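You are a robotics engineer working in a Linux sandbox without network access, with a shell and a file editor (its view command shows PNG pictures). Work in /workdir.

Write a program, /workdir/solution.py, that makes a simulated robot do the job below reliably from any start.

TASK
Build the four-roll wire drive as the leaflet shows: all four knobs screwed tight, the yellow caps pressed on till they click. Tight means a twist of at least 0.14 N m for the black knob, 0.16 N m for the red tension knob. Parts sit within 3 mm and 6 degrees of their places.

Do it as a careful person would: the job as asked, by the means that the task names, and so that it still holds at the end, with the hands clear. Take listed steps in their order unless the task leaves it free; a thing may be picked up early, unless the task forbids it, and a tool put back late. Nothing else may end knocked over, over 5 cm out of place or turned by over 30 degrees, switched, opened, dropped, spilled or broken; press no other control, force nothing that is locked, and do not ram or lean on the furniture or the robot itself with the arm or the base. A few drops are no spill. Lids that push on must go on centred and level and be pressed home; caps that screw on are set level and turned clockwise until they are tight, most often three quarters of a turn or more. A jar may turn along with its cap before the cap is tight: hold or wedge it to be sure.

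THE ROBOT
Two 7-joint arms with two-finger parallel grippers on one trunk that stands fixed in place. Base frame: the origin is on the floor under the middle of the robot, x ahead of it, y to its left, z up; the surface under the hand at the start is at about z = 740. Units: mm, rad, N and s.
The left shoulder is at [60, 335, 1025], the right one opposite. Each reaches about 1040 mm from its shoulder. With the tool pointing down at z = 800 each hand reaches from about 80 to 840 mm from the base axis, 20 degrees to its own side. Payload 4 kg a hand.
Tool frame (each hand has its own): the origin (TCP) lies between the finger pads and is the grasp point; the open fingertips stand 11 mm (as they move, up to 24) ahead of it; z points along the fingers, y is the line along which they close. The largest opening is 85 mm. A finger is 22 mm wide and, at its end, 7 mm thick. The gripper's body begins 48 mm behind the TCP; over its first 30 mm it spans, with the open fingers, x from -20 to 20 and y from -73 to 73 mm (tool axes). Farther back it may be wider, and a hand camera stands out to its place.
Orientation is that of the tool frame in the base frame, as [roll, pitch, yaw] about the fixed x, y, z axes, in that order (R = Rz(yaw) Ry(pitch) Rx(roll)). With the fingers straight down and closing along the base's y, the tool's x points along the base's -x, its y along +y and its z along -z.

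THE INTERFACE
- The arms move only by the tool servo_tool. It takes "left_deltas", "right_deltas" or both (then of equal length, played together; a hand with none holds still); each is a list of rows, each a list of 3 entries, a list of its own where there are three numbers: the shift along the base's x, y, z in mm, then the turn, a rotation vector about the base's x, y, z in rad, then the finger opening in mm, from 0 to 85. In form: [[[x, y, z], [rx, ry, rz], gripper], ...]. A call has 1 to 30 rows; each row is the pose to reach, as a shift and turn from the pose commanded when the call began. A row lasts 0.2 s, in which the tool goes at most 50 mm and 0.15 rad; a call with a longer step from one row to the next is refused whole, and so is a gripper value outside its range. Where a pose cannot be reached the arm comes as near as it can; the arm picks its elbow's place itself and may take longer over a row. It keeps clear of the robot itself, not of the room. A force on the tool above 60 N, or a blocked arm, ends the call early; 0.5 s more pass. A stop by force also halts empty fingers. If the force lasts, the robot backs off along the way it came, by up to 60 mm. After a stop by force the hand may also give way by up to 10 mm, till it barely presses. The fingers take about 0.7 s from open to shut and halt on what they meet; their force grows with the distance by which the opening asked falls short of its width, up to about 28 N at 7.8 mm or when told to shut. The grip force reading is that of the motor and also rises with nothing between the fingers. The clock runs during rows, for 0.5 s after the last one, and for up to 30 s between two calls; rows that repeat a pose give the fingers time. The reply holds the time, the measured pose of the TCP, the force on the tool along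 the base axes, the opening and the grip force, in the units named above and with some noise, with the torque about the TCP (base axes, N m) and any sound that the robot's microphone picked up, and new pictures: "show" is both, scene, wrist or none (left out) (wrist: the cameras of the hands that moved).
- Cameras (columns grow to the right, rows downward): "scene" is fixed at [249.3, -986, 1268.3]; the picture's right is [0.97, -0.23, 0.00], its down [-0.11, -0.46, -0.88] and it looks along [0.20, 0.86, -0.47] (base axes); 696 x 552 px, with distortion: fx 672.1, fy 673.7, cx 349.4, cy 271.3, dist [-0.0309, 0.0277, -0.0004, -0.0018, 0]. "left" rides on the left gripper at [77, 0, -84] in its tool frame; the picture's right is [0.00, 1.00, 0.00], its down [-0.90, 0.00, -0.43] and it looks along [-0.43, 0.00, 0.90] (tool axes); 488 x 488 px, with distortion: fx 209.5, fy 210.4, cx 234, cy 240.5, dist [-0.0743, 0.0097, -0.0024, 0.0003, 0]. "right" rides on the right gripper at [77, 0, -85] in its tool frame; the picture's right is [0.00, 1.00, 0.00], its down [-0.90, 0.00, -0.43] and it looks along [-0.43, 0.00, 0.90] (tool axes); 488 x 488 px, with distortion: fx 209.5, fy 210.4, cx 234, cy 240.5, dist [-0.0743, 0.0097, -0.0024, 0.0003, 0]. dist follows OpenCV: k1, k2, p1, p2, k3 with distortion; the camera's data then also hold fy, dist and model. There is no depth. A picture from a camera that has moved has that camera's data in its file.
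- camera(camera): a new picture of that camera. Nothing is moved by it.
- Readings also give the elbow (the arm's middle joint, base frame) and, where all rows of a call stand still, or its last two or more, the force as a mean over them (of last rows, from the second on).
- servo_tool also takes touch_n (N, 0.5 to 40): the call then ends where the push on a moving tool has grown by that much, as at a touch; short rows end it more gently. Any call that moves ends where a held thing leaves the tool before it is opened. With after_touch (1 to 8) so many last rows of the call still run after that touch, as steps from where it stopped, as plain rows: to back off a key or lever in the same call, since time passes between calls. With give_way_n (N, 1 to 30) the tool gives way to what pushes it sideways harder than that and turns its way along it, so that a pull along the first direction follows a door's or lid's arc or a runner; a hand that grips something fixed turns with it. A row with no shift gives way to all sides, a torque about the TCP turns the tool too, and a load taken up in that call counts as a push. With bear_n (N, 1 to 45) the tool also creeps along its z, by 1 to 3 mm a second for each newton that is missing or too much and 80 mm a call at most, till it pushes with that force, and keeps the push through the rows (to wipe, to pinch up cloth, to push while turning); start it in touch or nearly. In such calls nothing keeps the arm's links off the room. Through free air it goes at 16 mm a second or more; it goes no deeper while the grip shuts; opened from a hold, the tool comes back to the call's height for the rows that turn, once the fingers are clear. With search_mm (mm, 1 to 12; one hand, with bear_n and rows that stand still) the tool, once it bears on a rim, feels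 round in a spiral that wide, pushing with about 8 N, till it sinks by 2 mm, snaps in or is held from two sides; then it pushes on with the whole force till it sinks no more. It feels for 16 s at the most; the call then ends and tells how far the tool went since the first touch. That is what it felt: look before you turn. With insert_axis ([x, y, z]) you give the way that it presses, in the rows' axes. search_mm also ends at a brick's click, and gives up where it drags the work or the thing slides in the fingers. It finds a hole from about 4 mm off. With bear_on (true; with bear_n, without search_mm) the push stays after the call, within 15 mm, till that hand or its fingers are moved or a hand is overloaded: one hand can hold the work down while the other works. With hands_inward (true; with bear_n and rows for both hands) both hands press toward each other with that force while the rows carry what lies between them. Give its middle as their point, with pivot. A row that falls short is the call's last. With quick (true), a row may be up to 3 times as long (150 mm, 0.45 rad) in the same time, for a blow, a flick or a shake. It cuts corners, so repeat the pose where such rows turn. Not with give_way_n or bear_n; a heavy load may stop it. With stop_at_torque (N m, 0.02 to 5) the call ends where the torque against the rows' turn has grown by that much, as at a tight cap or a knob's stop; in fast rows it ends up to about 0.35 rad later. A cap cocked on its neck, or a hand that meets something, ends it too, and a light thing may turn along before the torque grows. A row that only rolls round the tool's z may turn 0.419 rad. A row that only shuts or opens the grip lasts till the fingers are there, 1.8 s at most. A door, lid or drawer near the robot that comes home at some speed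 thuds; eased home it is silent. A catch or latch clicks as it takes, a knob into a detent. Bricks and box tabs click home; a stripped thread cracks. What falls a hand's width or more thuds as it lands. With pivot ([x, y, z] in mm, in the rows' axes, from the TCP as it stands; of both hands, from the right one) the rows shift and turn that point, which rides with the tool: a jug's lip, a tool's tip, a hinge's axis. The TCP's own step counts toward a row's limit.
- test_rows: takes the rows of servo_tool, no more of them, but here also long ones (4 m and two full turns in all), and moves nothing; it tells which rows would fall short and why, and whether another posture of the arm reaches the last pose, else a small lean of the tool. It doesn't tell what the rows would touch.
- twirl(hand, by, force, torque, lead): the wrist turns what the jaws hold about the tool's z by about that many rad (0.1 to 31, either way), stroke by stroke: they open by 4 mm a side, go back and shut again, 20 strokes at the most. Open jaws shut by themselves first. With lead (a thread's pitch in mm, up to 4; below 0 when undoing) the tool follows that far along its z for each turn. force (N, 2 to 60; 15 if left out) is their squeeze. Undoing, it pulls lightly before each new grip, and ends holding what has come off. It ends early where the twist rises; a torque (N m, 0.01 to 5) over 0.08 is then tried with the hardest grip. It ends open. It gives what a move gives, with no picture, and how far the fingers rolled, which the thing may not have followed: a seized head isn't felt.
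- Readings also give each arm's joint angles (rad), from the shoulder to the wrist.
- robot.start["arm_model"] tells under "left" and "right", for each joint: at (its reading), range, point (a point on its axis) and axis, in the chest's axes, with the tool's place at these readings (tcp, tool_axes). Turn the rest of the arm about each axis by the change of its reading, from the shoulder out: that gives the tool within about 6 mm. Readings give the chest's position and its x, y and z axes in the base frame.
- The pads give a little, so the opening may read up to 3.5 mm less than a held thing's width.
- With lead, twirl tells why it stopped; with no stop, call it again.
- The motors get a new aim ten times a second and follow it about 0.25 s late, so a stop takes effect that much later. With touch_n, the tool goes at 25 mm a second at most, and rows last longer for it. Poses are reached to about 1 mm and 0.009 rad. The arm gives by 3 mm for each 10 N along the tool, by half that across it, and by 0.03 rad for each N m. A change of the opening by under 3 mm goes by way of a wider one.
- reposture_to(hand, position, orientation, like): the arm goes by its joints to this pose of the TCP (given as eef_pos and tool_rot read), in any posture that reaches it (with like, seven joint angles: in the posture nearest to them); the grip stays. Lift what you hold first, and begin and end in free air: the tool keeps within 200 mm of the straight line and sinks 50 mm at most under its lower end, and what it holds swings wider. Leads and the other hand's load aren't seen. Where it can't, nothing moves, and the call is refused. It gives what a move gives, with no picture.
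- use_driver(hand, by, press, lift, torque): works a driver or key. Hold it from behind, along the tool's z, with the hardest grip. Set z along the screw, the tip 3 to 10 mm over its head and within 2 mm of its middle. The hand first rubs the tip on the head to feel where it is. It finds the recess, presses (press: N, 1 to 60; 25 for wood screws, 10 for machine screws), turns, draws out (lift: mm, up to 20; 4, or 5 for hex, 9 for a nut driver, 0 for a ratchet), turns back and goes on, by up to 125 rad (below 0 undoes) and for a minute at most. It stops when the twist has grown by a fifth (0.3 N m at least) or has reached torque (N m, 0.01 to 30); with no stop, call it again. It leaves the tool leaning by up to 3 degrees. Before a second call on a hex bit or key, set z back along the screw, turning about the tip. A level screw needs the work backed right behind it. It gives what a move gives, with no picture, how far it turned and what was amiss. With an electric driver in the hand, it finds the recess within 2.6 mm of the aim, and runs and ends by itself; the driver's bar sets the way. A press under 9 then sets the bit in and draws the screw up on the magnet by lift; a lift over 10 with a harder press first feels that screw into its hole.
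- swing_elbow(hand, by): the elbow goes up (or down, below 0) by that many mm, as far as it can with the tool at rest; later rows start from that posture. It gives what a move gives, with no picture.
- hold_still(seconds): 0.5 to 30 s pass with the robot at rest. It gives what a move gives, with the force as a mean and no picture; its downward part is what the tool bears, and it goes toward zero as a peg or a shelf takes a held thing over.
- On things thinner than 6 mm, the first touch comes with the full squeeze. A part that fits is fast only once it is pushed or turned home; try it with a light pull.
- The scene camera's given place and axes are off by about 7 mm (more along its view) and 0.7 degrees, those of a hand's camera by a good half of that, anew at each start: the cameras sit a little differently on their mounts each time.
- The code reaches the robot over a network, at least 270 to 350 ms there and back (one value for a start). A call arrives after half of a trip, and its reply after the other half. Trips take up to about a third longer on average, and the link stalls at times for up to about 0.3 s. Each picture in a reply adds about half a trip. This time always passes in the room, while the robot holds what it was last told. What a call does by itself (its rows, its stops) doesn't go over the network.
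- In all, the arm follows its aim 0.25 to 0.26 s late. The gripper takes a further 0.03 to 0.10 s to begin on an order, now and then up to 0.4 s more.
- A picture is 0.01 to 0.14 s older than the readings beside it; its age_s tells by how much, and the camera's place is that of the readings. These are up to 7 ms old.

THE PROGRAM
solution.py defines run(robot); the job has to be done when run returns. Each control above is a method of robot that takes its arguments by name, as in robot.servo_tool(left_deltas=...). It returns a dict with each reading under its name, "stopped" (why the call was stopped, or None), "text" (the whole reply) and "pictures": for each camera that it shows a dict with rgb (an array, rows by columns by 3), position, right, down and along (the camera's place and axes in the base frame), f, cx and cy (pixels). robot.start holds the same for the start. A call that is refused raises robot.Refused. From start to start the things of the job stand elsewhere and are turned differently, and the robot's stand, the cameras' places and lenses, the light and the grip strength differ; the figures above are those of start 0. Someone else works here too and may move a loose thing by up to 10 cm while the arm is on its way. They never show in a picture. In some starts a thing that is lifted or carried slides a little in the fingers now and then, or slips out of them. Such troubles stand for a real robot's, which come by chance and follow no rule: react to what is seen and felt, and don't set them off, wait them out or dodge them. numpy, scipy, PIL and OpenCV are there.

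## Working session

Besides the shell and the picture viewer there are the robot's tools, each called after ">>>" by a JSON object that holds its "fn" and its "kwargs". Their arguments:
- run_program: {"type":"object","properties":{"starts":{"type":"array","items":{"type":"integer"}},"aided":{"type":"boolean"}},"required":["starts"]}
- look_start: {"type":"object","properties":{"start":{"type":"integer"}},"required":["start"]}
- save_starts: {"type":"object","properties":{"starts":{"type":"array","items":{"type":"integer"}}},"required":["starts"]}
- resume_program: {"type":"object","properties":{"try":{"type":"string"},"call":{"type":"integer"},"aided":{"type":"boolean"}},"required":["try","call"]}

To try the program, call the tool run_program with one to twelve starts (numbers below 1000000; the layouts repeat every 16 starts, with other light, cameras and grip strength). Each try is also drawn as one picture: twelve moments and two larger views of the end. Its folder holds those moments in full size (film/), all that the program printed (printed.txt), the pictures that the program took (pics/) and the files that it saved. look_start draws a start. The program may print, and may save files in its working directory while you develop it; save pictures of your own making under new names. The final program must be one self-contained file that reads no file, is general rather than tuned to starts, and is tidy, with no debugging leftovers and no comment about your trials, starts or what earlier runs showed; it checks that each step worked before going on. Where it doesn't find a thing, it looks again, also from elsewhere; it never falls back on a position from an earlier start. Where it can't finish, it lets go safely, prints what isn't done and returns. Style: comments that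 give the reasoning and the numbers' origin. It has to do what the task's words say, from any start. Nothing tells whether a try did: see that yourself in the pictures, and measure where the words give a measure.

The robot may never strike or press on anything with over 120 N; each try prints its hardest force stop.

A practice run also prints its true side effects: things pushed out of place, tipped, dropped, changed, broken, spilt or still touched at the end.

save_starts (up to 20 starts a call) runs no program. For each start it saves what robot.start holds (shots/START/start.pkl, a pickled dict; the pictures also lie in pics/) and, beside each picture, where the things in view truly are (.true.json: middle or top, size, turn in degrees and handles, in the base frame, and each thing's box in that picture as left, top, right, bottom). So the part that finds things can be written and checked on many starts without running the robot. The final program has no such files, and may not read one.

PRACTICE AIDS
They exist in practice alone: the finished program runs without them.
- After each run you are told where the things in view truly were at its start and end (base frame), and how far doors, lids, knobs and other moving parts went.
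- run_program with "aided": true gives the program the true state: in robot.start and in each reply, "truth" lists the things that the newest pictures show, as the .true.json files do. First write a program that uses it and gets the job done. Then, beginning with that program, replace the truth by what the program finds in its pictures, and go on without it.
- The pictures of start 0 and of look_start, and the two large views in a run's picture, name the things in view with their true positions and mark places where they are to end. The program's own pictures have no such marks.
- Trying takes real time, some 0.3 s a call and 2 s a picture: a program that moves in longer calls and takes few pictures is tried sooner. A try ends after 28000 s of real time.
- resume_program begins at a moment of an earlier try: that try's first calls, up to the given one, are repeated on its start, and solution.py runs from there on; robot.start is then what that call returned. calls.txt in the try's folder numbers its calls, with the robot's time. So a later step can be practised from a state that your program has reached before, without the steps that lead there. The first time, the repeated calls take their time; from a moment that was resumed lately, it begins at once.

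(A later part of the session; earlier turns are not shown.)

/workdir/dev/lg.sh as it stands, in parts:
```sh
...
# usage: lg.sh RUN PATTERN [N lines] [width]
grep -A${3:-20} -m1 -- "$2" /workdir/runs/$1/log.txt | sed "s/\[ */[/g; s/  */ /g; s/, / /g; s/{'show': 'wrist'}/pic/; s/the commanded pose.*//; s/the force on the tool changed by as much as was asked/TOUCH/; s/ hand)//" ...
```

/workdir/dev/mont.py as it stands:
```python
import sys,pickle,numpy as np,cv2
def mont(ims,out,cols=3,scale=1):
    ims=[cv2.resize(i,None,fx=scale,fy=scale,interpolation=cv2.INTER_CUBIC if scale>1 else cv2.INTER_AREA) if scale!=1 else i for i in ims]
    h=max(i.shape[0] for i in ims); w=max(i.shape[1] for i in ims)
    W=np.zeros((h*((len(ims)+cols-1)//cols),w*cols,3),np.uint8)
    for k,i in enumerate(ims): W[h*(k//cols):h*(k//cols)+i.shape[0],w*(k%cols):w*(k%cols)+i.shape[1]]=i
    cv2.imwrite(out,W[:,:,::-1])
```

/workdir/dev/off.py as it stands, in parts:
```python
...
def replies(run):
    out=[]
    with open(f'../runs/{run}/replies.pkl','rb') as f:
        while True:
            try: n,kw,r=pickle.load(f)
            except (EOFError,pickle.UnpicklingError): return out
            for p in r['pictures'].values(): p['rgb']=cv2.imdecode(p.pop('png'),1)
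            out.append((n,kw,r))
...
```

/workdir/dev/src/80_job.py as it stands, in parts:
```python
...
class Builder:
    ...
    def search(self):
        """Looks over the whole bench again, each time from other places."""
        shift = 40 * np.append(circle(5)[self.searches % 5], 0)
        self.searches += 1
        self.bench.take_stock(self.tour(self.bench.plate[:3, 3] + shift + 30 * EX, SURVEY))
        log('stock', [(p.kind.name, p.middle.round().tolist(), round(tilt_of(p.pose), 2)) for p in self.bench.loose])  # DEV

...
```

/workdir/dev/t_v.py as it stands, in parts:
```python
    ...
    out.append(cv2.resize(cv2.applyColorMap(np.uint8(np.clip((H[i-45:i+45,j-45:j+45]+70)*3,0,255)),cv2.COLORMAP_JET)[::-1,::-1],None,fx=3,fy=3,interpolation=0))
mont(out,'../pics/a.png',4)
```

```bash
cd /workdir; ls runs/008_start13 runs/008_start13/film | head -40; grep -E '^(=====|plan|seen|held|placed|down|SETBACK|GAVE|stock|left)' runs/008_start15/log.txt | sed 's/\[ */[/g; s/  */ /g' | cut -c1-200
```

```text
runs/008_start13:
calls.txt
film
film.png
log.txt
pics
printed.txt
replies.pkl
solution.py

runs/008_start13/film:
00_0s.png
01_55s.png
02_94s.png
03_145s.png
04_211s.png
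05_300s.png
06_464s.png
07_641s.png
08_834s.png
09_976s.png
10_1144s.png
11_1276s.png
===== white gear [524.6 -65.1 799.8]
plan left 46 True part [547.4 207. 755.8] 0.0 to [525. -65. 824.] [506.55 -0.25 -0. 0.71 -0.53] [620.76 -0.71 0. 1.08 -0.86]
seen [547.5 206.9 755.8] 0.0 score 0.92 0.73 TRUE gear d=[-0.5 0.1 0.2] tilt 0 yaw 165.0
held [0.4 0.1 -0.1] [-0. -0.011 0.062] 0.55 [523.4 -66.4 846.8] TRUE gear d=[-0.4 0.4 0.2] tilt 0 yaw 120.0
left 0.1
placed [524.6 -65.1 805.8] TRUE gear d=[-0.6 0.1 0.2] tilt 0 yaw 120.0
===== white gear [524.6 -155.1 799.8]
plan right 64 True part [759.5 -362.9 745.8] 0.0 to [525. -155. 824.] [701.89 -0.04 -0. 1.29 -1.53] [508.83 0.36 -0. 0.81 -1.93]
seen [759.5 -362.9 745.8] 0.0 score 0.93 0.76 TRUE gear d=[-0.5 0.9 0.2] tilt 0 yaw 143.0
held [-0.2 0.1 -0.2] [0. -0.013 0.054] 0.50 [524.3 -156.1 848.3] TRUE gear d=[-0.3 0.1 0.7] tilt 0 yaw 143.0
left 0.1
placed [524.6 -155.1 805.8] TRUE gear d=[0.4 0.1 0.2] tilt 0 yaw 143.0
===== brass pinion [511. -110.1 799.8]
plan right 44 True part [588.1 -297.5 755.8] 0.0 to [511. -110. 825.] [532.62 0.07 -0. 0.77 -2.16] [514.46 0.46 0. 0.83 -2.03]
SETBACK it is no longer where it was seen
===== brass pinion [511. -110.1 799.8]
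stock [('yellow axle cap', [312.0, -255.0, 748.0], 0.0), ('brass wire guide', [325.0, -144.0, 758.0], 0.0), ('pressure arm', [376.0, 190.0, 767.0], 0.0), ('black pressure roll', [374.0, -156.0, 756.0]
plan right 45 True part [545. -360.3 755.8] 0.0 to [511. -110. 825.] [489.51 -0.06 -0. 0.67 -0.73] [514.46 0.46 -0. 0.83 -2.03]
seen [545. -360.5 755.8] 0.0 score 0.93 0.74 TRUE pinion d=[-0. 0.5 0.2] tilt 0 yaw 112.0
held [0.1 0. 0. ] [0.001 0.015 -0.074] 0.55 [509.4 -111. 830. ] TRUE pinion d=[0.6 -0. 0. ] tilt 0 yaw 67.0
left -0.3
placed [511. -110.1 805.8] TRUE pinion d=[0. 0.1 0.2] tilt 0 yaw 68.0
===== brass wire guide [545.1 -28.1 799.8]
plan left 37 True part [396.1 148.2 767.8] 0.0 to [545. -28. 842.] [390.69 -0.5 -0. 0.51 0.79] [617.31 -0.64 -0. 1.1 2.21]
seen [396.4 147.9 767.8] 0.0 score 0.88 0.73 TRUE guide d=[-0.4 0.1 0.2] tilt 0 yaw 15.0
held [-0.8 0. 0. ] [-0. -0.02 0. ] 0.78 [545.7 -29.3 831.6] TRUE guide d=[-0.7 0.3 0.4] tilt 0 yaw 90.0
left -0.1
placed [545.1 -28.1 817.8] TRUE guide d=[-0.1 1.1 0.2] tilt 0 yaw 90.0
===== brass wire guide [545.1 -192.1 799.8]
plan right 43 True part [324.9 -144.1 757.8] 0.0 to [545. -192. 842.] [331.54 0.62 -0. 0.36 0.95] [520.54 0.28 -0. 0.88 1.29]
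seen [325. -144.2 757.8] 0.0 score 0.82 0.75 TRUE guide d=[0. 0.2 0.2] tilt 0 yaw 91.0
held [-1.4 0. 0. ] [-0. -0.005 0.001] 0.85 [544.2 -193.8 831.8] TRUE guide d=[-0.2 1.8 0.2] tilt 0 yaw 90.0
left -0.2
placed [545.1 -192.1 817.8] TRUE guide d=[-0.1 1.1 0.2] tilt 0 yaw 90.0
===== white wire guide [545.1 -110.1 799.8]
plan right 38 True part [646.2 -152.2 767.8] 0.0 to [545. -110. 845.] [618.32 0.3 -0. 1.03 0.09] [548.98 0.43 -0. 0.94 1.14]
seen [646.1 -152.2 767.8] 0.0 score 0.92 0.67 TRUE guide d=[-0.1 0.2 0.2] tilt 0 yaw -158.0
held [-0.7 -0.1 0. ] [0. -0.007 -0.002] 0.69 [544.7 -111.2 831.9] TRUE guide d=[0.3 1.2 0.1] tilt 0 yaw -90.0
left -0.1
placed [545.1 -110.1 817.8] TRUE guide d=[-0.1 1.1 0.2] tilt 0 yaw -90.0
===== pressure arm [565.5 -51.6 799.8]
plan right 56 True part [375.8 190.2 766.8] 0.0 to [565. -65. 839.] [624.05 1.01 -0. 1.03 -0.75] [584.85 0.49 -0. 1.01 -2.01]
seen [375.6 189.9 766.8] 0.0 score 0.90 0.78 TRUE arm d=[-0.6 0.1 0.2] tilt 0 yaw -168.0
plan right 48 True part [375.6 189.9 766.8] 0.0 to [565. -52. 827.] [613.01 1.03 -0. 0.98 -0.81] [588.71 0.51 -0. 1. -2.08]
seen [375.6 189.7 766.8] 0.0 score 0.92 0.78 TRUE arm d=[-0.6 0.3 0.2] tilt 0 yaw -168.0
plan right 47 True part [375.6 189.7 766.8] 0.0 to [565. -65. 839.] [623.5 1.01 -0. 1.03 -0.75] [584.85 0.49 -0. 1.01 -2.01]
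seen [375.5 189.7 766.8] 0.0 score 0.94 0.81 TRUE arm d=[-0.5 0.3 0.2] tilt 0 yaw -168.0
held [-0.3 0. -0.1] [0.001 0.005 0. ] 0.74 [566. -52.1 847.9] TRUE arm d=[0. 1.1 0.1] tilt 0 yaw 90.0
left -1.8
placed [565.5 -51.6 816.8] TRUE arm d=[0.5 0.6 0.2] tilt 0 yaw 90.0
===== pressure arm [565.5 -168.6 799.8]
plan right 62 True part [516.7 -494.4 766.8] 0.0 to [565. -155. 839.] [501.62 -0.36 -0. 0.73 -0.43] [549.66 0.34 -0. 0.93 1.35]
seen [516.6 -494.4 766.8] 0.0 score 0.92 0.81 TRUE arm d=[0.4 0.4 0.2] tilt 0 yaw 128.0
held [0. 0.1 -0.1] [0. -0. 0.002] 0.78 [566.8 -168.8 847.7] TRUE arm d=[0.2 0.8 0.3] tilt 0 yaw -91.0
left -1.6
placed [565.5 -168.6 816.8] TRUE arm d=[-0.5 0.6 0.2] tilt 0 yaw -90.0
===== grooved drive roll [524.6 -65.1 811.8]
plan left 53 True part [639.5 271.2 755.8] 0.0 to [525. -65. 837.] [585.72 -0.1 -0. 0.91 0.63] [623.28 -0.71 -0. 1.11 2.28]
seen [636.1 268.8 748.1] 0.12 score 0.94 0.74 TRUE roll d=[2.9 2.2 7.9] tilt 0 yaw 150.0
plan left 132 True part [636.1 268.8 748.1] 0.12 to [525. -57. 842.] [603.71 -0.06 -0.09 1.04 -0.41] [619.01 -0.7 0. 1.11 -0.87]
seen [639.5 271. 755.8] 0.0 score 0.90 0.59 TRUE roll d=[-0.5 -0. 0.2] tilt 0 yaw 150.0
held [-0.4 0.1 0.1] [-0. 0.022 -0.011] 0.60 [525.3 -64.2 847.3] TRUE roll d=[-0.3 0.2 0.7] tilt 0 yaw 91.0
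left 0.2
placed [524.6 -65.1 817.8] TRUE roll d=[0.4 1.1 0.2] tilt 0 yaw 91.0
===== grooved drive roll [524.6 -155.1 811.8]
plan right 48 True part [485.9 -280.2 755.8] 0.0 to [525. -155. 837.] [433.19 0.12 -0. 0.55 -1.43] [511.9 0.36 0. 0.85 -1.93]
seen [486. -280.2 755.8] 0.0 score 0.90 0.78 TRUE roll d=[0. 0.2 0.2] tilt 0 yaw -178.0
held [-0.4 0.1 0. ] [0. 0.008 -0.031] 0.69 [525.7 -154.2 846.8] TRUE roll d=[0.3 0.2 1.2] tilt 0 yaw 166.0
left -0.5
placed [524.6 -155.1 817.8] TRUE roll d=[0.4 0.1 0.2] tilt 0 yaw 166.0
===== black pressure roll [565.5 -65.1 811.8]
plan right 46 True part [432. -24. 755.8] 0.0 to [565. -65. 838.] [486.73 0.69 -0. 0.67 -0.95] [584.48 0.49 -0. 1.01 -0.49]
seen [431.9 -24.1 755.8] 0.0 score 0.83 0.80 TRUE roll d=[0.1 0.1 0.2] tilt 0 yaw 55.0
held [0.1 0.1 0.1] [0. 0.012 -0.002] 0.60 [566.8 -66.4 845.5] TRUE roll d=[0.2 0.4 0.5] tilt 0 yaw 70.0
left -1.1
placed [565.5 -65.1 817.8] TRUE roll d=[0.5 0.1 0.2] tilt 0 yaw 73.0
===== black pressure roll [565.5 -155.1 811.8]
plan right 51 True part [374. -156.1 755.8] 0.0 to [565. -155. 838.] [364.86 0.51 -0. 0.41 -0.51] [549.27 0.34 -0. 0.93 -0.34]
seen [374.1 -156.3 755.8] 0.0 score 0.82 0.85 TRUE roll d=[-0.1 0.3 0.2] tilt 0 yaw -34.0
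held [-0.4 0.1 0.1] [0. 0.005 -0.012] 0.61 [567.2 -155.5 847.9] TRUE roll d=[0.8 0.5 0.1] tilt 0 yaw -34.0
left -0.7
placed [565.5 -155.1 817.8] TRUE roll d=[0.5 0.1 0.2] tilt 0 yaw -35.0
===== yellow axle cap [565.5 -65.1 823.8]
plan left 48 True part [628.1 110.3 757.8] 0.0 to [565. -65. 854.] [613.28 -0.37 -0. 0.99 0.9 ] [657.63 -0.67 0. 1.24 0.67]
seen [628.5 110.1 757.8] 0.0 score 0.87 0.80 TRUE cap d=[-0.5 -0.1 0.2] tilt 0 yaw 120.0
held [0.1 0. 0. ] [-0. -0.003 -0. ] 0.56 [566.4 -63.9 849.8] TRUE cap d=[-0.4 -0.1 0.2] tilt 0 yaw 90.0
left 0.5
placed [565.5 -65.1 831.8] TRUE cap d=[-0.5 1.1 0.2] tilt 0 yaw 90.0
===== yellow axle cap [565.5 -155.1 823.8]
plan left 42 False part [311.8 -255.1 747.8] 0.0 to [425. -210. 780.] [641.12 -1.17 0. 1.06 1.17] [656.78 -0.98 0. 1.12 0.98]
seen [312.3 -255.2 747.8] 0.0 score 0.82 0.80 TRUE cap d=[-0.3 0.2 0.2] tilt 0 yaw -34.0
held [0.5 0. 0.1] [-0. -0.008 -0.001] 0.44 [426.2 -209. 772.7] TRUE cap d=[-1.2 -0. 0.3] tilt 0 yaw -33.0
down [424.6 -210.9 757.8] 0.0 TRUE cap d=[-0.6 0.9 0.2] tilt 0 yaw -33.0
===== yellow axle cap [565.5 -155.1 823.8]
plan right 48 True part [424.6 -210.9 757.8] 0.0 to [565. -155. 854.] [389.57 0.32 -0. 0.47 0.2 ] [553.22 0.34 0. 0.97 -0.34]
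seen [424.1 -210.7 757.8] 0.0 score 0.82 0.67 TRUE cap d=[-0.1 0.7 0.2] tilt 0 yaw -33.0
held [-0.3 0. 0.1] [-0. -0.008 -0.001] 0.52 [564.7 -156. 849.3] TRUE roll d=[1.3 1. -31.3] tilt 0 yaw -35.0
left 0.6
placed [565.5 -155.1 831.8] TRUE roll d=[-0.5 0.1 -13.8] tilt 0 yaw -35.0
===== black knob [524.6 -65.1 823.8]
plan left 39 True part [532.2 56.1 761.8] 0.0 to [525. -65. 858.] [551.14 -0.53 -0. 0.83 1.58] [627.57 -0.71 -0. 1.16 2. ]
seen [532.3 56.1 761.8] 0.0 score 0.79 0.81 TRUE knob d=[-0.3 -0.1 0.2] tilt 0 yaw -92.0
held [0.1 0. -0.1] [0. -0.002 -0.074] 0.59 [525.1 -65. 854. ] TRUE knob d=[-0.1 -0. 0. ] tilt 0 yaw -78.0
left 0.6
placed [524.6 -65.1 835.8] TRUE knob d=[0.4 0.1 6.2] tilt 0 yaw 53.0
===== black knob [524.6 -155.1 823.8]
plan right 39 True part [464.1 -338.3 761.8] 0.0 to [525. -155. 858.] [409.88 -0.02 -0. 0.52 1.59] [517.12 0.36 0. 0.9 2. ]
seen [464.1 -338.3 761.8] 0.0 score 0.75 0.87 TRUE knob d=[-0.1 0.3 0.2] tilt 0 yaw 108.0
held [-0.2 0. -0.1] [0. -0.01 0.038] 0.65 [524.1 -155.6 853.7] TRUE knob d=[-0.1 0.6 0.3] tilt 1 yaw 139.0
left 0.6
placed [524.6 -155.1 835.8] TRUE knob d=[0.4 0.1 6.2] tilt 0 yaw -88.0
===== red tension knob [565.5 -6.1 811.8]
plan left 99 False part [697.4 49.6 751.5] 1.57 to [608. 96. 778.] [571.76 -0.54 0.73 0.45 1.24] [599.45 -0.67 0.61 1.05 2.07]
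seen [697.5 49.6 751.5] 1.57 score 0.97 0.85 TRUE knob d=[-0.5 0.4 -0.5] tilt 91 yaw 94.0
held [0.4 0.2 0. ] [0. -0.003 -0.016] 0.89 [605.2 89.7 774.9] TRUE knob d=[-0.2 0.3 0.1] tilt 91 yaw 149.0
down [605.1 89.6 761.5] 1.57 TRUE knob d=[-0.1 0.4 -0.5] tilt 91 yaw 149.0
===== red tension knob [565.5 -6.1 811.8]
plan left 55 False part [605.1 89.6 761.5] 1.57 to [567. 105. 796.] [641.23 -0.14 -0.51 1.26 0.96] [595.64 -0.89 0.97 1.39 2.48]
seen [605.1 89.6 761.5] 1.57 score 0.97 0.90 TRUE knob d=[-0.1 0.4 -0.5] tilt 91 yaw 149.0
held [-0.2 0.1 -0.1] [0. -0.003 -0.009] 0.86 [574.7 119.1 787.7] TRUE knob d=[-0.7 0.9 0.3] tilt 1 yaw -166.0
down [575.1 118.7 772.8] 0.0 TRUE knob d=[-1.1 0.3 0.2] tilt 0 yaw -165.0
===== red tension knob [565.5 -6.1 811.8]
plan left 29 True part [575.1 118.7 772.8] 0.0 to [565. -6. 866.] [564.47 -0.39 -0. 0.9 1.44] [626.49 -0.59 0. 1.17 2. ]
seen [575.1 118.9 772.8] 0.0 score 0.93 0.87 TRUE knob d=[-1.1 0.1 0.2] tilt 0 yaw -165.0
held [-0.1 0.1 0. ] [-0.001 -0.001 0.043] 0.78 [566.1 -5.6 852.3] TRUE knob d=[-0.1 0.6 0.7] tilt 0 yaw -144.0
left -0.1
placed [565.5 -6.1 834.8] TRUE knob d=[-0.5 0.1 5.2] tilt 0 yaw -13.0
===== red tension knob [565.5 -214.1 811.8]
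plan right 35 True part [659.1 -511.9 762.8] 0.0 to [566. -214. 866.] [630.45 -0.29 -0. 1.06 1.6 ] [540.44 0.23 -0. 0.96 2. ]
seen [659.1 -512. 762.8] 0.0 score 0.92 0.88 TRUE guide d=[-114.1 321. 55.2] tilt 0 yaw 90.0
held [-0.3 0.1 0. ] [-0.001 -0.016 -0.01 ] 0.93 [565. -213. 853.6] TRUE guide d=[-20. 22. -35.6] tilt 0 yaw 90.0
left 3.4
left -1.7
placed [565.5 -214.1 834.8] TRUE guide d=[-20.5 23.1 -16.8] tilt 0 yaw 90.0
```

```bash
cd /workdir; grep -n -B12 -A22 'held thing left' runs/008_start13/log.txt | sed "s/\[ */[/g; s/  */ /g; s/, / /g; s/{'show': 'wrist'}/pic/; s/the commanded pose.*//" | cut -c1-260
```

```text
119- 58 205.7s/402 R 13 pic [574.2 -14.0 868.0] F [0.8 0.5 -1.1] Tz 0.0 g 39.4 24.3 j [-0.4 1.1 0.3 1.2 0.8] 
120-held [1.8 0.1 0.2] [0.002 0.04 -0.02 ] 0.58 [573.8 -12.6 847.1] TRUE roll d=[0.2 -0.4 -0.1] tilt 1 yaw -50.0
121- 59 208.8s/410 R 10 {'touch_n': 7} [574.1 -15.2 839.3] F [-0.9 -1.3 2.4] Tz -0.02 g 39.4 24.1 j [-0.4 1.1 0.4 1.2 0.8] 
122-left 0.1
123- 60 211.0s/416 R 6 pic [574.1 -15.0 878.6] F [-0.2 0.2 0.3] Tz -0.01 g 48.0 0.0 j [-0.4 1.1 0.3 1.2 0.8] 
124-placed [573.7 -14.6 818.3] TRUE roll d=[0.3 -0.4 -0.3] tilt 0 yaw -50.0
125-===== grooved drive roll [573.7 -104.6 812.3]
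126-plan right 50 True part [657.2 -361.2 756.3] 0.0 to [574. -105. 838.] [600.93 -0.05 -0. 0.95 1.88] [575.01 0.42 0. 0.99 1.15]
127- 61 214.9s/422 R 13 pic [657.0 -360.7 825.6] F [0.4 -0.41 -0.17] Tz -0.03 g 52.0 0.0 j [-0.4 1.2 0.4 1.1 1.6] 
128-seen [657.3 -361.1 756.3] 0.0 score 0.90 0.76 TRUE roll d=[0.7 -0.9 -0.3] tilt 0 yaw 149.0
129- 62 218.4s/426 R 7 {'touch_n': 12} [657.5 -361.9 774.7] F [0.0 -0.1 0.5] Tz 0.0 g 52.0 0.1 j [-0.4 1.2 0.4 1.0 1.6] 
130- 63 220.4s/432 R 1 [657.7 -362.0 775.2] F [-0.16 -0.04 -0.06] Tz 0.01 g 39.0 23.8 j [-0.4 1.2 0.4 1.0 1.6] 
131: 64 223.3s/440 R 13 pic [590.9 -159.5 873.2] F [-1.2 2.7 1.0] Tz -0.03 g 0.1 19.7 j [-0.4 1.3 0.3 1.1 1.1] ['stopped in row 10 (right hand): the held thing left the tool; 
132:SETBACK stopped in row 10 (right hand): the held thing left the tool; 
133- 65 225.7s/444 R 5 [592.5 -163.9 923.3] F [0.2 -0.1 0.5] Tz -0.01 g 7.9 0.1 j [-0.4 1.3 0.3 1.2 1.1] 
134-===== grooved drive roll [573.7 -104.6 812.3]
135- 66 231.0s/451 L 17 pic [458.9 91.0 976.0] F [0.14 -0.01 -0.2] Tz 0.0 g 85.0 0.0 j [-0.3 1.5 0.1 1.2 -0.7] 
136- 66 231.0s/451 R 17 pic [458.8 -211.4 975.7] F [-0.24 0.02 0.24] Tz -0.01 g 85.0 0.1 j [-0.1 1.7 0.0 1.1 -0.3] 
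137- 67 234.4s/457 L 10 pic [698.5 90.2 975.5] F [0.42 0.12 0.12] Tz 0.01 g 85.0 0.0 j [-0.2 0.2 0.2 1.8 -0.4] 
138- 67 234.4s/457 R 10 pic [697.6 -211.8 974.1] F [0.36 0.19 0.19] Tz 0.0 g 85.0 0.0 j [-0.0 0.6 0.0 1.6 -0.2] 
139- 68 237.8s/462 L 10 pic [698.4 321.4 976.3] F [-0.03 0.36 0.25] Tz 0.0 g 85.0 0.1 j [-0.2 0.7 0.2 1.6 -0.1] 
140- 68 237.8s/462 R 10 pic [698.2 -441.6 974.8] F [0.16 -0.09 -0.14] Tz 0.0 g 85.0 0.1 j [-0.0 0.6 0.0 1.6 0.2] 
141- 69 241.1s/467 L 10 pic [459.1 320.8 976.9] F [-0.61 0.04 -0.01] Tz -0.04 g 85.0 0.0 j [-0.3 1.7 0.1 1.1 -0.1] 
142- 69 241.1s/467 R 10 pic [458.5 -441.3 975.6] F [-0.12 -0.02 0.1] Tz -0.02 g 85.0 0.1 j [-0.0 1.7 0.0 1.1 0.3] 
143-stock [('black pressure roll' [383.0 -324.0 754.0] 0.42) ('black knob' [467.0 -170.0 762.0] 0.0) ('yellow axle cap' [479.0 -118.0 758.0] 0.0) ('red tension knob' [534.0 -481.0 763.0] 0.0) ('black pressure roll' [546.0 261.0 756.0] 0.0) ('red tension knob' 
144-plan right 47 True part [649.5 -334.5 756.3] 0.0 to [574. -105. 838.] [592.59 -0. -0. 0.92 -0.78] [575.01 0.42 0. 0.99 -1.99]
145- 70 251.6s/484 L 15 pic [301.8 600.2 998.8] F [0.23 -0.01 0.22] Tz -0.02 g 85.0 0.0 j [-0.0 1.8 0.0 1.1 0.8] 
146- 70 251.6s/484 R 15 pic [651.2 -336.0 826.1] F [0.48 0.17 -0.5] Tz -0.02 g 52.3 0.0 j [0.1 1.2 -0.1 1.0 -0.7] 
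147-seen [649.7 -334.6 756.3] 0.0 score 0.90 0.65 TRUE roll d=[1.3 -0.4 -0.3] tilt 0 yaw 149.0
148- 71 255.1s/487 R 7 {'touch_n': 12} [651.7 -335.9 775.6] F [-0.6 -0.1 0.3] Tz 0.02 g 52.3 0.1 j [0.1 1.3 -0.1 0.9 -0.7] 
149- 72 256.9s/492 R 1 [652.0 -335.9 776.1] F [-0.08 0.14 -0.09] Tz 0.03 g 38.8 23.4 j [0.1 1.3 -0.1 0.9 -0.7] 
150- 73 260.4s/501 R 13 pic [574.6 -108.3 867.8] F [-0.4 0.3 -0.4] Tz 0.01 g 38.8 23.7 j [0.3 1.3 -0.3 1.1 -1.8] 
151-held [0.2 0. 0.1] [0. 0.019 0.005] 0.63 [574. -105.8 847.7] TRUE roll d=[1. -1.2 0.3] tilt 0 yaw 105.0
152- 74 263.6s/508 R 10 {'touch_n': 7} [574.3 -107.3 838.7] F [1.1 2.0 0.0] Tz 0.01 g 38.8 23.6 j [0.3 1.4 -0.3 1.0 -1.7] 
153-left 0.3
154- 75 266.3s/515 R 6 pic [574.6 -107.5 878.1] F [0.0 0.1 -0.1] Tz 0.0 g 47.3 0.1 j [0.3 1.3 -0.3 1.1 -1.8] 
```

```bash
cd /workdir; grep -n 'yellow' runs/008_start13/log.txt | cut -c1-80 | head -8; awk '/===== yellow/{c++} c>=1 && c<=5' runs/008_start13/log.txt | sed "s/\[ */[/g; s/  */ /g; s/, / /g; s/{'show': 'wrist'}/pic/; s/the commanded pose.*//; s/the force on the tool changed by as much as was asked/TOUCH/" | cut -c1-200 | head -60
```

```text
143:stock [('black pressure roll', [383.0, -324.0, 754.0], 0.42), ('black knob',
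193:===== yellow axle cap [614.6 -14.6 824.3]
201:===== yellow axle cap [614.6 -14.6 824.3]
215:===== yellow axle cap [614.6 -14.6 824.3]
226:===== yellow axle cap [614.6 -14.6 824.3]
240:===== yellow axle cap [614.6 -14.6 824.3]
251:===== yellow axle cap [614.6 -14.6 824.3]
262:===== yellow axle cap [614.6 -14.6 824.3]
===== yellow axle cap [614.6 -14.6 824.3]
plan left 105 False part [599.2 378.5 748.3] 1.57 to [602. 217. 779.] [564.97 0.62 -1.03 1.28 -2.59] [667.87 -0.38 0.31 1.53 -0.58]
 94 328.5s/632 L 26 pic [594.7 398.9 812.9] F [0.3 0.5 -0.4] Tz -0.02 g 27.8 0.1 j [-0.6 1.4 -0.5 1.0 2.2] 
 94 328.5s/632 R 26 pic [299.8 -599.9 997.9] F [0.0 -0.2 0.7] Tz 0.01 g 48.2 0.1 j [-0.1 1.8 0.0 1.1 0.8] 
seen [599.4 378.4 748.3] 1.57 score 0.87 0.69 TRUE cap d=[1.6 -0.4 -0.3] tilt 88 yaw -165.0
 95 331.4s/635 L 7 {'touch_n': 12} [595.0 398.9 796.7] F [0.1 0.8 1.1] Tz 0.03 g 27.8 0.1 j [-0.6 1.4 -0.5 1.0 2.2] ["stopped in row 4 (left hand): TOUCH; 
SETBACK stopped in row 4 (left hand): TOUCH; 
 96 333.5s/638 L 5 [594.6 399.4 847.2] F [0.6 0.5 -0.5] Tz -0.01 g 35.6 0.1 j [-0.6 1.4 -0.5 1.1 2.2] 
===== yellow axle cap [614.6 -14.6 824.3]
plan left 116 False part [599.4 378.4 748.3] 1.57 to [594. 211. 779.] [531.54 0.25 -0.38 0.76 -1.81] [538.12 -0.08 -0.37 0.79 -1.76]
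 97 337.2s/643 L 11 pic [597.4 389.3 819.6] F [0.2 -0.4 0.2] Tz 0.01 g 27.5 0.1 j [-0.2 1.5 -0.1 0.8 1.6] 
seen [599.6 378.4 748.3] 1.57 score 0.90 0.70 TRUE cap d=[1.4 -0.4 -0.3] tilt 88 yaw -165.0
plan left 113 False part [599.6 378.4 748.3] 1.57 to [588. 197. 783.] [596.61 -0.18 0.5 1.16 -0.82] [448.48 -0.49 1.14 0.49 -1.09]
 98 341.3s/649 L 11 pic [602.1 371.5 819.1] F [0.2 0.1 -0.4] Tz -0.04 g 27.5 0.0 j [0.2 1.3 0.3 1.2 1.0] 
seen [599.7 378.3 748.3] 1.57 score 0.88 0.67 TRUE cap d=[1.3 -0.3 -0.3] tilt 88 yaw -165.0
 99 345.2s/654 L 7 {'touch_n': 12} [602.2 372.0 768.5] F [-0.1 0.1 -0.1] Tz 0.03 g 27.5 0.0 j [0.2 1.3 0.3 1.1 0.9] 
 100 346.6s/656 L 1 [602.3 372.0 768.6] F [0.1 0.06 0.09] Tz -0.02 g 15.8 23.9 j [0.2 1.3 0.3 1.1 0.9] 
 101 352.3s/667 L 24 pic [589.8 197.0 798.7] F [-0.2 0.4 -0.1] Tz 0.01 g 15.8 23.7 j [0.2 1.9 0.9 0.4 1.3] 
held [-0.5 0. 0. ] [0.001 0.013 -0.1 ] 0.39 [595.2 200.3 778.5] TRUE cap d=[-0.2 -0.3 -0.5] tilt 88 yaw 118.0
 102 354.9s/673 L 8 {'touch_n': 4} [588.1 197.8 783.3] F [-0.5 0.1 0.8] Tz 0.03 g 15.8 23.9 j [0.3 1.9 1.0 0.3 1.2] 
 103 357.3s/677 L 6 pic [587.1 198.4 824.1] F [0.5 0.1 0.0] Tz 0.02 g 24.0 0.1 j [0.1 1.9 1.0 0.4 1.4] 
down [593.9 199.9 758.3] 1.57 TRUE cap d=[-0.9 -0.9 -0.3] tilt 87 yaw 108.0
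===== yellow axle cap [614.6 -14.6 824.3]
plan left 137 False part [593.9 199.9 758.3] 1.57 to [643. 140. 779.] [486.7 -0.36 0.4 0.51 -1.98] [540.78 -0.36 0.18 0.54 -2.63]
 104 361.3s/684 L 7 pic [583.9 195.8 828.8] F [0.03 0.06 -0.04] Tz 0.01 g 28.2 0.0 j [-0.3 1.7 0.6 0.7 1.9] 
seen [593. 199.4 758.3] 1.57 score 0.90 0.58 TRUE cap d=[0. -0.4 -0.3] tilt 87 yaw 108.0
 105 366.0s/690 L 7 {'touch_n': 12} [583.5 195.1 777.9] F [-0.5 0.0 -0.6] Tz 0.01 g 27.6 0.1 j [-0.2 1.7 0.6 0.6 1.8] 
 106 367.7s/692 L 1 [583.4 195.3 777.8] F [0.1 -0.08 -0.12] Tz 0.0 g 16.1 24.1 j [-0.2 1.7 0.6 0.6 1.8] 
 107 371.2s/698 L 13 pic [643.2 141.0 793.5] F [-0.6 0.8 0.3] Tz -0.02 g 16.1 24.5 j [-0.4 1.5 0.7 0.7 2.3] 
held [-1.2 0. 0. ] [0. 0. -0.029] 0.52 [654.4 141.1 774.4] TRUE cap d=[-0.4 -0.1 -0.4] tilt 87 yaw 84.0
 108 373.7s/702 L 7 {'touch_n': 4} [643.0 141.5 777.5] F [-1.0 0.0 -0.3] Tz -0.01 g 16.1 24.4 j [-0.4 1.5 0.7 0.6 2.3] 
 109 375.9s/706 L 6 pic [643.0 141.8 818.4] F [-0.7 -0.2 -0.5] Tz -0.01 g 24.8 0.1 j [-0.5 1.5 0.7 0.7 2.3] 
down [652.5 142.5 758.3] 0.0 TRUE cap d=[0.5 -0.5 -0.3] tilt 88 yaw 86.0
===== yellow axle cap [614.6 -14.6 824.3]
plan left 44 True part [652.5 142.5 758.3] 0.0 to [615. -15. 855.] [625.5 -0.31 -0. 1.03 -2.05] [668.6 -0.56 0. 1.28 -1.01]
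 110 380.0s/710 L 14 pic [653.4 142.9 831.2] F [-0.05 -0.34 -0.04] Tz 0.0 g 27.5 0.1 j [-0.4 1.1 0.3 1.2 1.9] 
seen [653.1 142.3 758.3] 1.57 score 0.91 0.62 TRUE cap d=[-0.1 -0.3 -0.3] tilt 88 yaw 86.0
plan left 131 False part [653.1 142.3 758.3] 1.57 to [654. 115. 778.] [621.01 -0.31 0. 1.01 0.28] [635.32 -0.35 -0. 1.05 -1.22]
 111 386.5s/720 L 22 pic [648.4 142.9 827.5] F [0.36 0.2 -0.18] Tz -0.02 g 27.5 0.1 j [0.2 1.1 -0.2 1.1 -0.2] 
seen [653.1 142.3 758.3] 1.57 score 0.89 0.58 TRUE cap d=[-0.1 -0.3 -0.3] tilt 88 yaw 86.0
 112 390.6s/725 L 7 {'touch_n': 12} [648.5 143.3 776.7] F [0.0 -0.7 0.6] Tz -0.01 g 27.5 0.0 j [0.2 1.2 -0.2 1.0 -0.2] 
 113 392.1s/727 L 1 [648.5 143.3 776.7] F [0.08 0.11 -0.02] Tz 0.02 g 15.3 23.9 j [0.2 1.2 -0.2 1.0 -0.2] 
 114 396.3s/738 L 16 pic [652.4 145.7 791.3] F [-0.3 -0.6 -1.1] Tz 0.01 g 15.3 24.1 j [-0.1 1.1 0.1 1.0 0.7] 
held [-0.6 0. 0. ] [0.001 0.002 -0.142] 0.46 [654.3 141.8 772.6] TRUE cap d=[0.7 -0.8 0.4] tilt 88 yaw 28.0
 115 399.0s/743 L 8 {'touch_n': 4} [653.0 145.3 778.1] F [1.1 -0.2 -1.0] Tz 0.01 g 15.3 24.1 j [-0.1 1.1 0.1 1.0 0.8] 
 116 401.3s/749 L 6 pic [653.5 145.3 818.1] F [-0.3 0.5 0.2] Tz 0.0 g 23.7 0.1 j [-0.1 1.1 0.1 1.1 0.8] 
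down [654.9 139.6 758.3] 1.57 TRUE cap d=[0.1 0.4 -0.3] tilt 88 yaw 19.0
===== yellow axle cap [614.6 -14.6 824.3]
plan left 121 False part [654.9 139.6 758.3] 1.57 to [654. 115. 778.] [631.5 -0.32 -0. 1.04 -0.86] [635.32 -0.35 0. 1.05 1.92]
 117 404.1s/754 L 5 pic [657.1 135.8 828.1] F [-0.09 0.06 0.08] Tz 0.01 g 27.7 0.0 j [-0.1 1.1 0.1 1.1 0.8] 
seen [654.7 139.6 758.3] 1.57 score 0.81 0.79 TRUE cap d=[0.3 0.4 -0.3] tilt 88 yaw 19.0
 118 408.1s/760 L 7 {'touch_n': 12} [657.4 134.7 777.6] F [0.0 -0.4 -0.3] Tz -0.01 g 27.7 0.1 j [-0.1 1.1 0.1 1.0 0.8] 
 119 409.3s/762 L 1 [657.4 134.7 777.9] F [0.01 0.31 -0.13] Tz -0.01 g 15.6 23.7 j [-0.1 1.1 0.1 1.0 0.8] 
 120 416.0s/778 L 29 pic [654.5 115.8 793.3] F [0.5 -0.7 -0.8] Tz -0.01 g 15.6 23.5 j [0.5 1.1 -0.5 1.1 -1.7] 
held [-0.9 0. 0. ] [0. -0.002 0.011] 0.47 [653.7 110. 773.9] TRUE cap d=[0.3 -0. 0.1] tilt 89 yaw 178.0
 121 418.6s/782 L 7 {'touch_n': 4} [654.6 117.1 777.9] F [-0.3 0.0 -0.1] Tz 0.0 g 15.6 23.5 j [0.5 1.1 -0.5 1.1 -1.7] 
 122 420.9s/788 L 6 pic [655.8 117.0 818.3] F [-0.1 0.1 0.2] Tz 0.02 g 23.9 0.1 j [0.5 1.0 -0.5 1.2 -1.7] 
down [654.3 112.4 758.3] 1.57 TRUE cap d=[0.7 -1.4 -0.3] tilt 88 yaw 178.0
```

```bash
cd /workdir; for s in 4 9 13; do echo == $s; grep -E '^(seen|down|SETBACK|GAVE|left)' runs/008_start$s/log.txt | sed 's/\[ */[/g; s/  */ /g' | python3 -c "
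import sys,re
for l in sys.stdin:
    m=re.search(r'd=\[(.*?)\]',l)
    if l.startswith('left'):
        if float(l.split()[1])>2.5: print(l.strip())
    elif not m or max(abs(float(x)) for x in m.group(1).split())>1.6: print(l.strip()[:130])
" | head -30; done; tail -1 runs/008_start*/log.txt
```

```text
== 4
SETBACK it is no longer where it was seen
left 4.3
seen [696.7 375.6 747.9] 0.0 score 0.89 0.84 TRUE cap d=[3.3 3.4 10.1] tilt 0 yaw -107.0
seen [397.7 -290.1 757.9] 0.0 score 0.80 0.86 TRUE guide d=[197.3 248.1 60.1] tilt 0 yaw 90.0
down [625.4 239.3 764.5] 1.62 TRUE knob d=[-0.4 1.7 -0.5] tilt 90 yaw -149.0
left 2.8
seen [552.3 -367.9 762.9] 0.0 score 0.93 0.92 TRUE guide d=[43.7 326.9 55.1] tilt 0 yaw 90.0
== 9
left 4.4
SETBACK it is no longer where it was seen
seen [556.8 372.3 745.7] 0.0 score 0.94 0.44 TRUE roll d=[2.2 3.7 10.3] tilt 0 yaw 67.0
SETBACK there is no room to grip it
SETBACK there is no room to grip it
SETBACK there is no room to grip it
SETBACK there is no room to grip it
SETBACK there is no room to grip it
SETBACK there is no room to grip it
SETBACK there is no room to grip it
GAVE UP black pressure roll
SETBACK there is no room to grip it
SETBACK there is no room to grip it
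SETBACK there is no room to grip it
SETBACK there is no room to grip it
SETBACK there is no room to grip it
SETBACK there is no room to grip it
SETBACK there is no room to grip it
SETBACK there is no room to grip it
GAVE UP black pressure roll
seen [646.2 -79.1 747.7] 0.0 score 0.89 0.80 TRUE arm d=[-80.2 10.1 69.3] tilt 0 yaw -90.0
SETBACK there is no room to grip it
SETBACK there is no room to grip it
SETBACK there is no room to grip it
SETBACK there is no room to grip it
SETBACK there is no room to grip it
SETBACK there is no room to grip it
SETBACK there is no room to grip it
SETBACK there is no room to grip it
GAVE UP yellow axle cap
== 13
SETBACK stopped in row 10 (right hand): the held thing left the tool; the commanded pose is now the measured one
SETBACK stopped in row 4 (left hand): the force on the tool changed by as much as was asked; the commanded pose now lies on the ro
GAVE UP yellow axle cap
down [654.3 111.7 758.3] 1.57 TRUE cap d=[0.7 -1.7 -0.3] tilt 88 yaw -172.0
GAVE UP yellow axle cap
seen [686.6 504.4 754.7] 1.57 score 0.79 0.49 TRUE knob d=[-93.6 -377.4 18.3] tilt 0 yaw 80.0
SETBACK it is no longer where it was seen
down [623.4 202.2 764.7] 1.57 TRUE knob d=[0.6 -0.2 -1.7] tilt 90 yaw 149.0
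seen [534.4 -481.2 763.3] 0.0 score 0.91 0.88 TRUE guide d=[61.6 339.2 54.7] tilt 0 yaw 90.0tail: option used in invalid context -- 1
```

```bash
cd /workdir/dev; cat > t_a.py <<'E'
from off import *
R=[r for r in replies('008_start13') if r[0]!='note']
for i in (94,95):
    r=R[i][2]; print(r['text'])
print(R[95][1])
cv2.imwrite('../pics/a.png',cv2.resize(R[94][2]['pictures']['left']['rgb'][...,::-1],None,fx=1.6,fy=1.6))
E
python3 t_a.py | grep -v right_ | cut -c1-900; grep -h -B0 'force on the tool changed' ../runs/008_*/log.txt | sed "s/\[ */[/g; s/  */ /g; s/, / /g; s/the force on.*//" | cut -c1-200
```

```text
clock: 328.5
left_eef_pos: [594.7, 398.9, 812.9]
left_tool_rot: [3.136, -1.049, -1.255]
left_ft_force: [0.3, 0.5, -0.4]
left_wrist_torque: [-0.02, 0.01, -0.02]
left_finger_gap: 27.8
left_finger_force: 0.1
left_joint angles: [-0.944, 1.196, -0.609, 1.414, -0.504, 1.03, 2.199]
left_elbow: [282.8, 649.4, 1183.1]
left joints allow a turn about the tool's z of: [1.92, -5.585]
right joints allow a turn about the tool's z of: [4.014, -2.269]
chest position: [0.0, 0.0, 1024.8]
chest axes: [[1.0, 0.0, 0.0], [0.0, 1.0, 0.0], [0.0, 0.0, 1.0]]
clock: 331.4
left_eef_pos: [595.0, 398.9, 796.7]
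left_tool_rot: [-3.137, -1.033, -1.271]
left_ft_force: [0.1, 0.8, 1.1]
left_wrist_torque: [0.16, 0.1, 0.03]
left_finger_gap: 27.8
left_finger_force: 0.1
left_joint angles: [-0.935, 1.218, -0.604, 1.405, -0.489, 1.014, 2.213]
left_elbow: [288.9, 655.3, 1172.7]
left joints allow a turn about the tool's z of: [1.92, -5.585]
chest position: [0.0, -0.1, 1024.8]
chest axes: [[1.0, 0.0, 0.0], [0.0, 1.0, 0.0001], [0.0, -0.0001, 1.0]]
stopped in row 4 (left hand): the force on the tool changed by as much as was asked; the commanded pose now lies on the row's line, as far along as the tool got
{'touch_n': 12, 'left_deltas': [[[0.06493825882955662, -0.041356546817326034, -4.544495989095253], [3.350659085384426e-06, 1.051010662807691e-06, -0.0008189607226645301], 28.0], [[0.19481477648855616, -0.12406964045192126, -13.633487967285873], [8.041289396395423e-06, 2.5230767120606703e-06, -0.0024568890336215546], 28.0], [[0.3246912941476694, -0.20678273408657333, -22.722479945476493], [1.0051168541749604e-05, 3.154635591321312e-06, -0.004094822836904142], 28.0], [[0.45456781180666894, -0.28949582772116855, -31.811471923667114], [9.380500052329395e-06, 2.94500850315368e-06, -0.005732757738279757], 28.0], [[0.5844443294657822, -0.3722089213558206, -40.900463901857734], [6.029492435871702e-06, 1.893518209803455e-06, -0.007370689343498231], 28.0], [[0.671028674571744, -0.42735098377886516, -46.95979188731815], [2.3065152854024166e-06, 7.244891686338452e-07, -0.008462639745770915], 28.0], 
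 17 77.7s/159 R 13 {'touch_n': 7} [574.8 -104.6 827.0] F [0.6 -1.6 0.7] Tz 0.04 g 49.3 23.3 j [0.3 1.4 -0.3 1.0 -1.8] ["stopped in row 13 (right hand): 
--
 95 331.4s/635 L 7 {'touch_n': 12} [595.0 398.9 796.7] F [0.1 0.8 1.1] Tz 0.03 g 27.8 0.1 j [-0.6 1.4 -0.5 1.0 2.2] ["stopped in row 4 (left hand): 
SETBACK stopped in row 4 (left hand): 
--
 397 1156.4s/2125 L 8 {'touch_n': 4} [655.9 216.2 776.3] F [-1.1 0.6 0.6] Tz 0.0 g 26.5 24.0 j [-0.6 1.1 -0.5 1.2 2.1] ["stopped in row 8 (left hand): 
--
 119 403.6s/809 R 7 {'touch_n': 7} [523.8 -154.5 864.4] F [0.0 -0.8 -0.6] Tz 0.02 g 26.8 21.4 j [-0.4 1.6 0.3 0.9 1.8] ["stopped in row 7 (right hand): 
--
 132 449.8s/932 L 7 {'touch_n': 4} [566.9 107.3 804.9] F [0.5 0.8 0.0] Tz -0.01 g 22.9 22.3 j [0.6 1.3 0.4 1.1 -2.1] ["stopped in row 4 (left hand): 
--
 145 492.6s/1044 R 8 {'touch_n': 7} [565.6 -212.5 875.5] F [-0.1 0.7 0.1] Tz -0.01 g 22.3 22.3 j [-0.6 1.5 0.5 1.1 1.6] ["stopped in row 8 (right hand): 
--
 53 224.7s/415 R 7 {'touch_n': 7} [595.6 42.5 849.7] F [-1.0 -0.9 0.6] Tz -0.01 g 13.0 39.7 j [-0.5 0.9 0.5 1.3 0.7] ["stopped in row 7 (right hand): 
--
 54 226.5s/422 R 4 {'touch_n': 7} [595.9 42.8 850.2] F [-1.1 -0.6 0.2] Tz -0.02 g 13.0 39.8 j [-0.5 0.9 0.5 1.3 0.7] ["stopped in row 4 (right hand): 
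--
 123 464.6s/932 L 9 {'touch_n': 4} [657.0 256.0 776.3] F [-0.3 -0.7 0.0] Tz 0.03 g 26.5 40.1 j [-1.0 0.9 0.0 1.4 1.7] ["stopped in row 9 (left hand): 
--
 43 156.8s/326 R 7 {'touch_n': 7} [545.9 -9.2 848.2] F [0.2 -0.6 -0.3] Tz -0.02 g 12.8 32.2 j [-0.3 1.3 0.2 1.1 0.8] ["stopped in row 7 (right hand): 
--
 44 158.5s/332 R 4 {'touch_n': 7} [546.0 -9.1 848.3] F [0.8 0.0 1.1] Tz -0.01 g 12.8 31.7 j [-0.3 1.3 0.2 1.1 0.8] ["stopped in row 4 (right hand): 
--
 107 389.1s/858 L 4 {'touch_n': 7} [565.2 92.1 871.8] F [-0.8 1.8 0.5] Tz 0.01 g 22.9 32.0 j [0.4 1.3 -0.3 1.1 -1.8] ["stopped in row 3 (left hand): 
```

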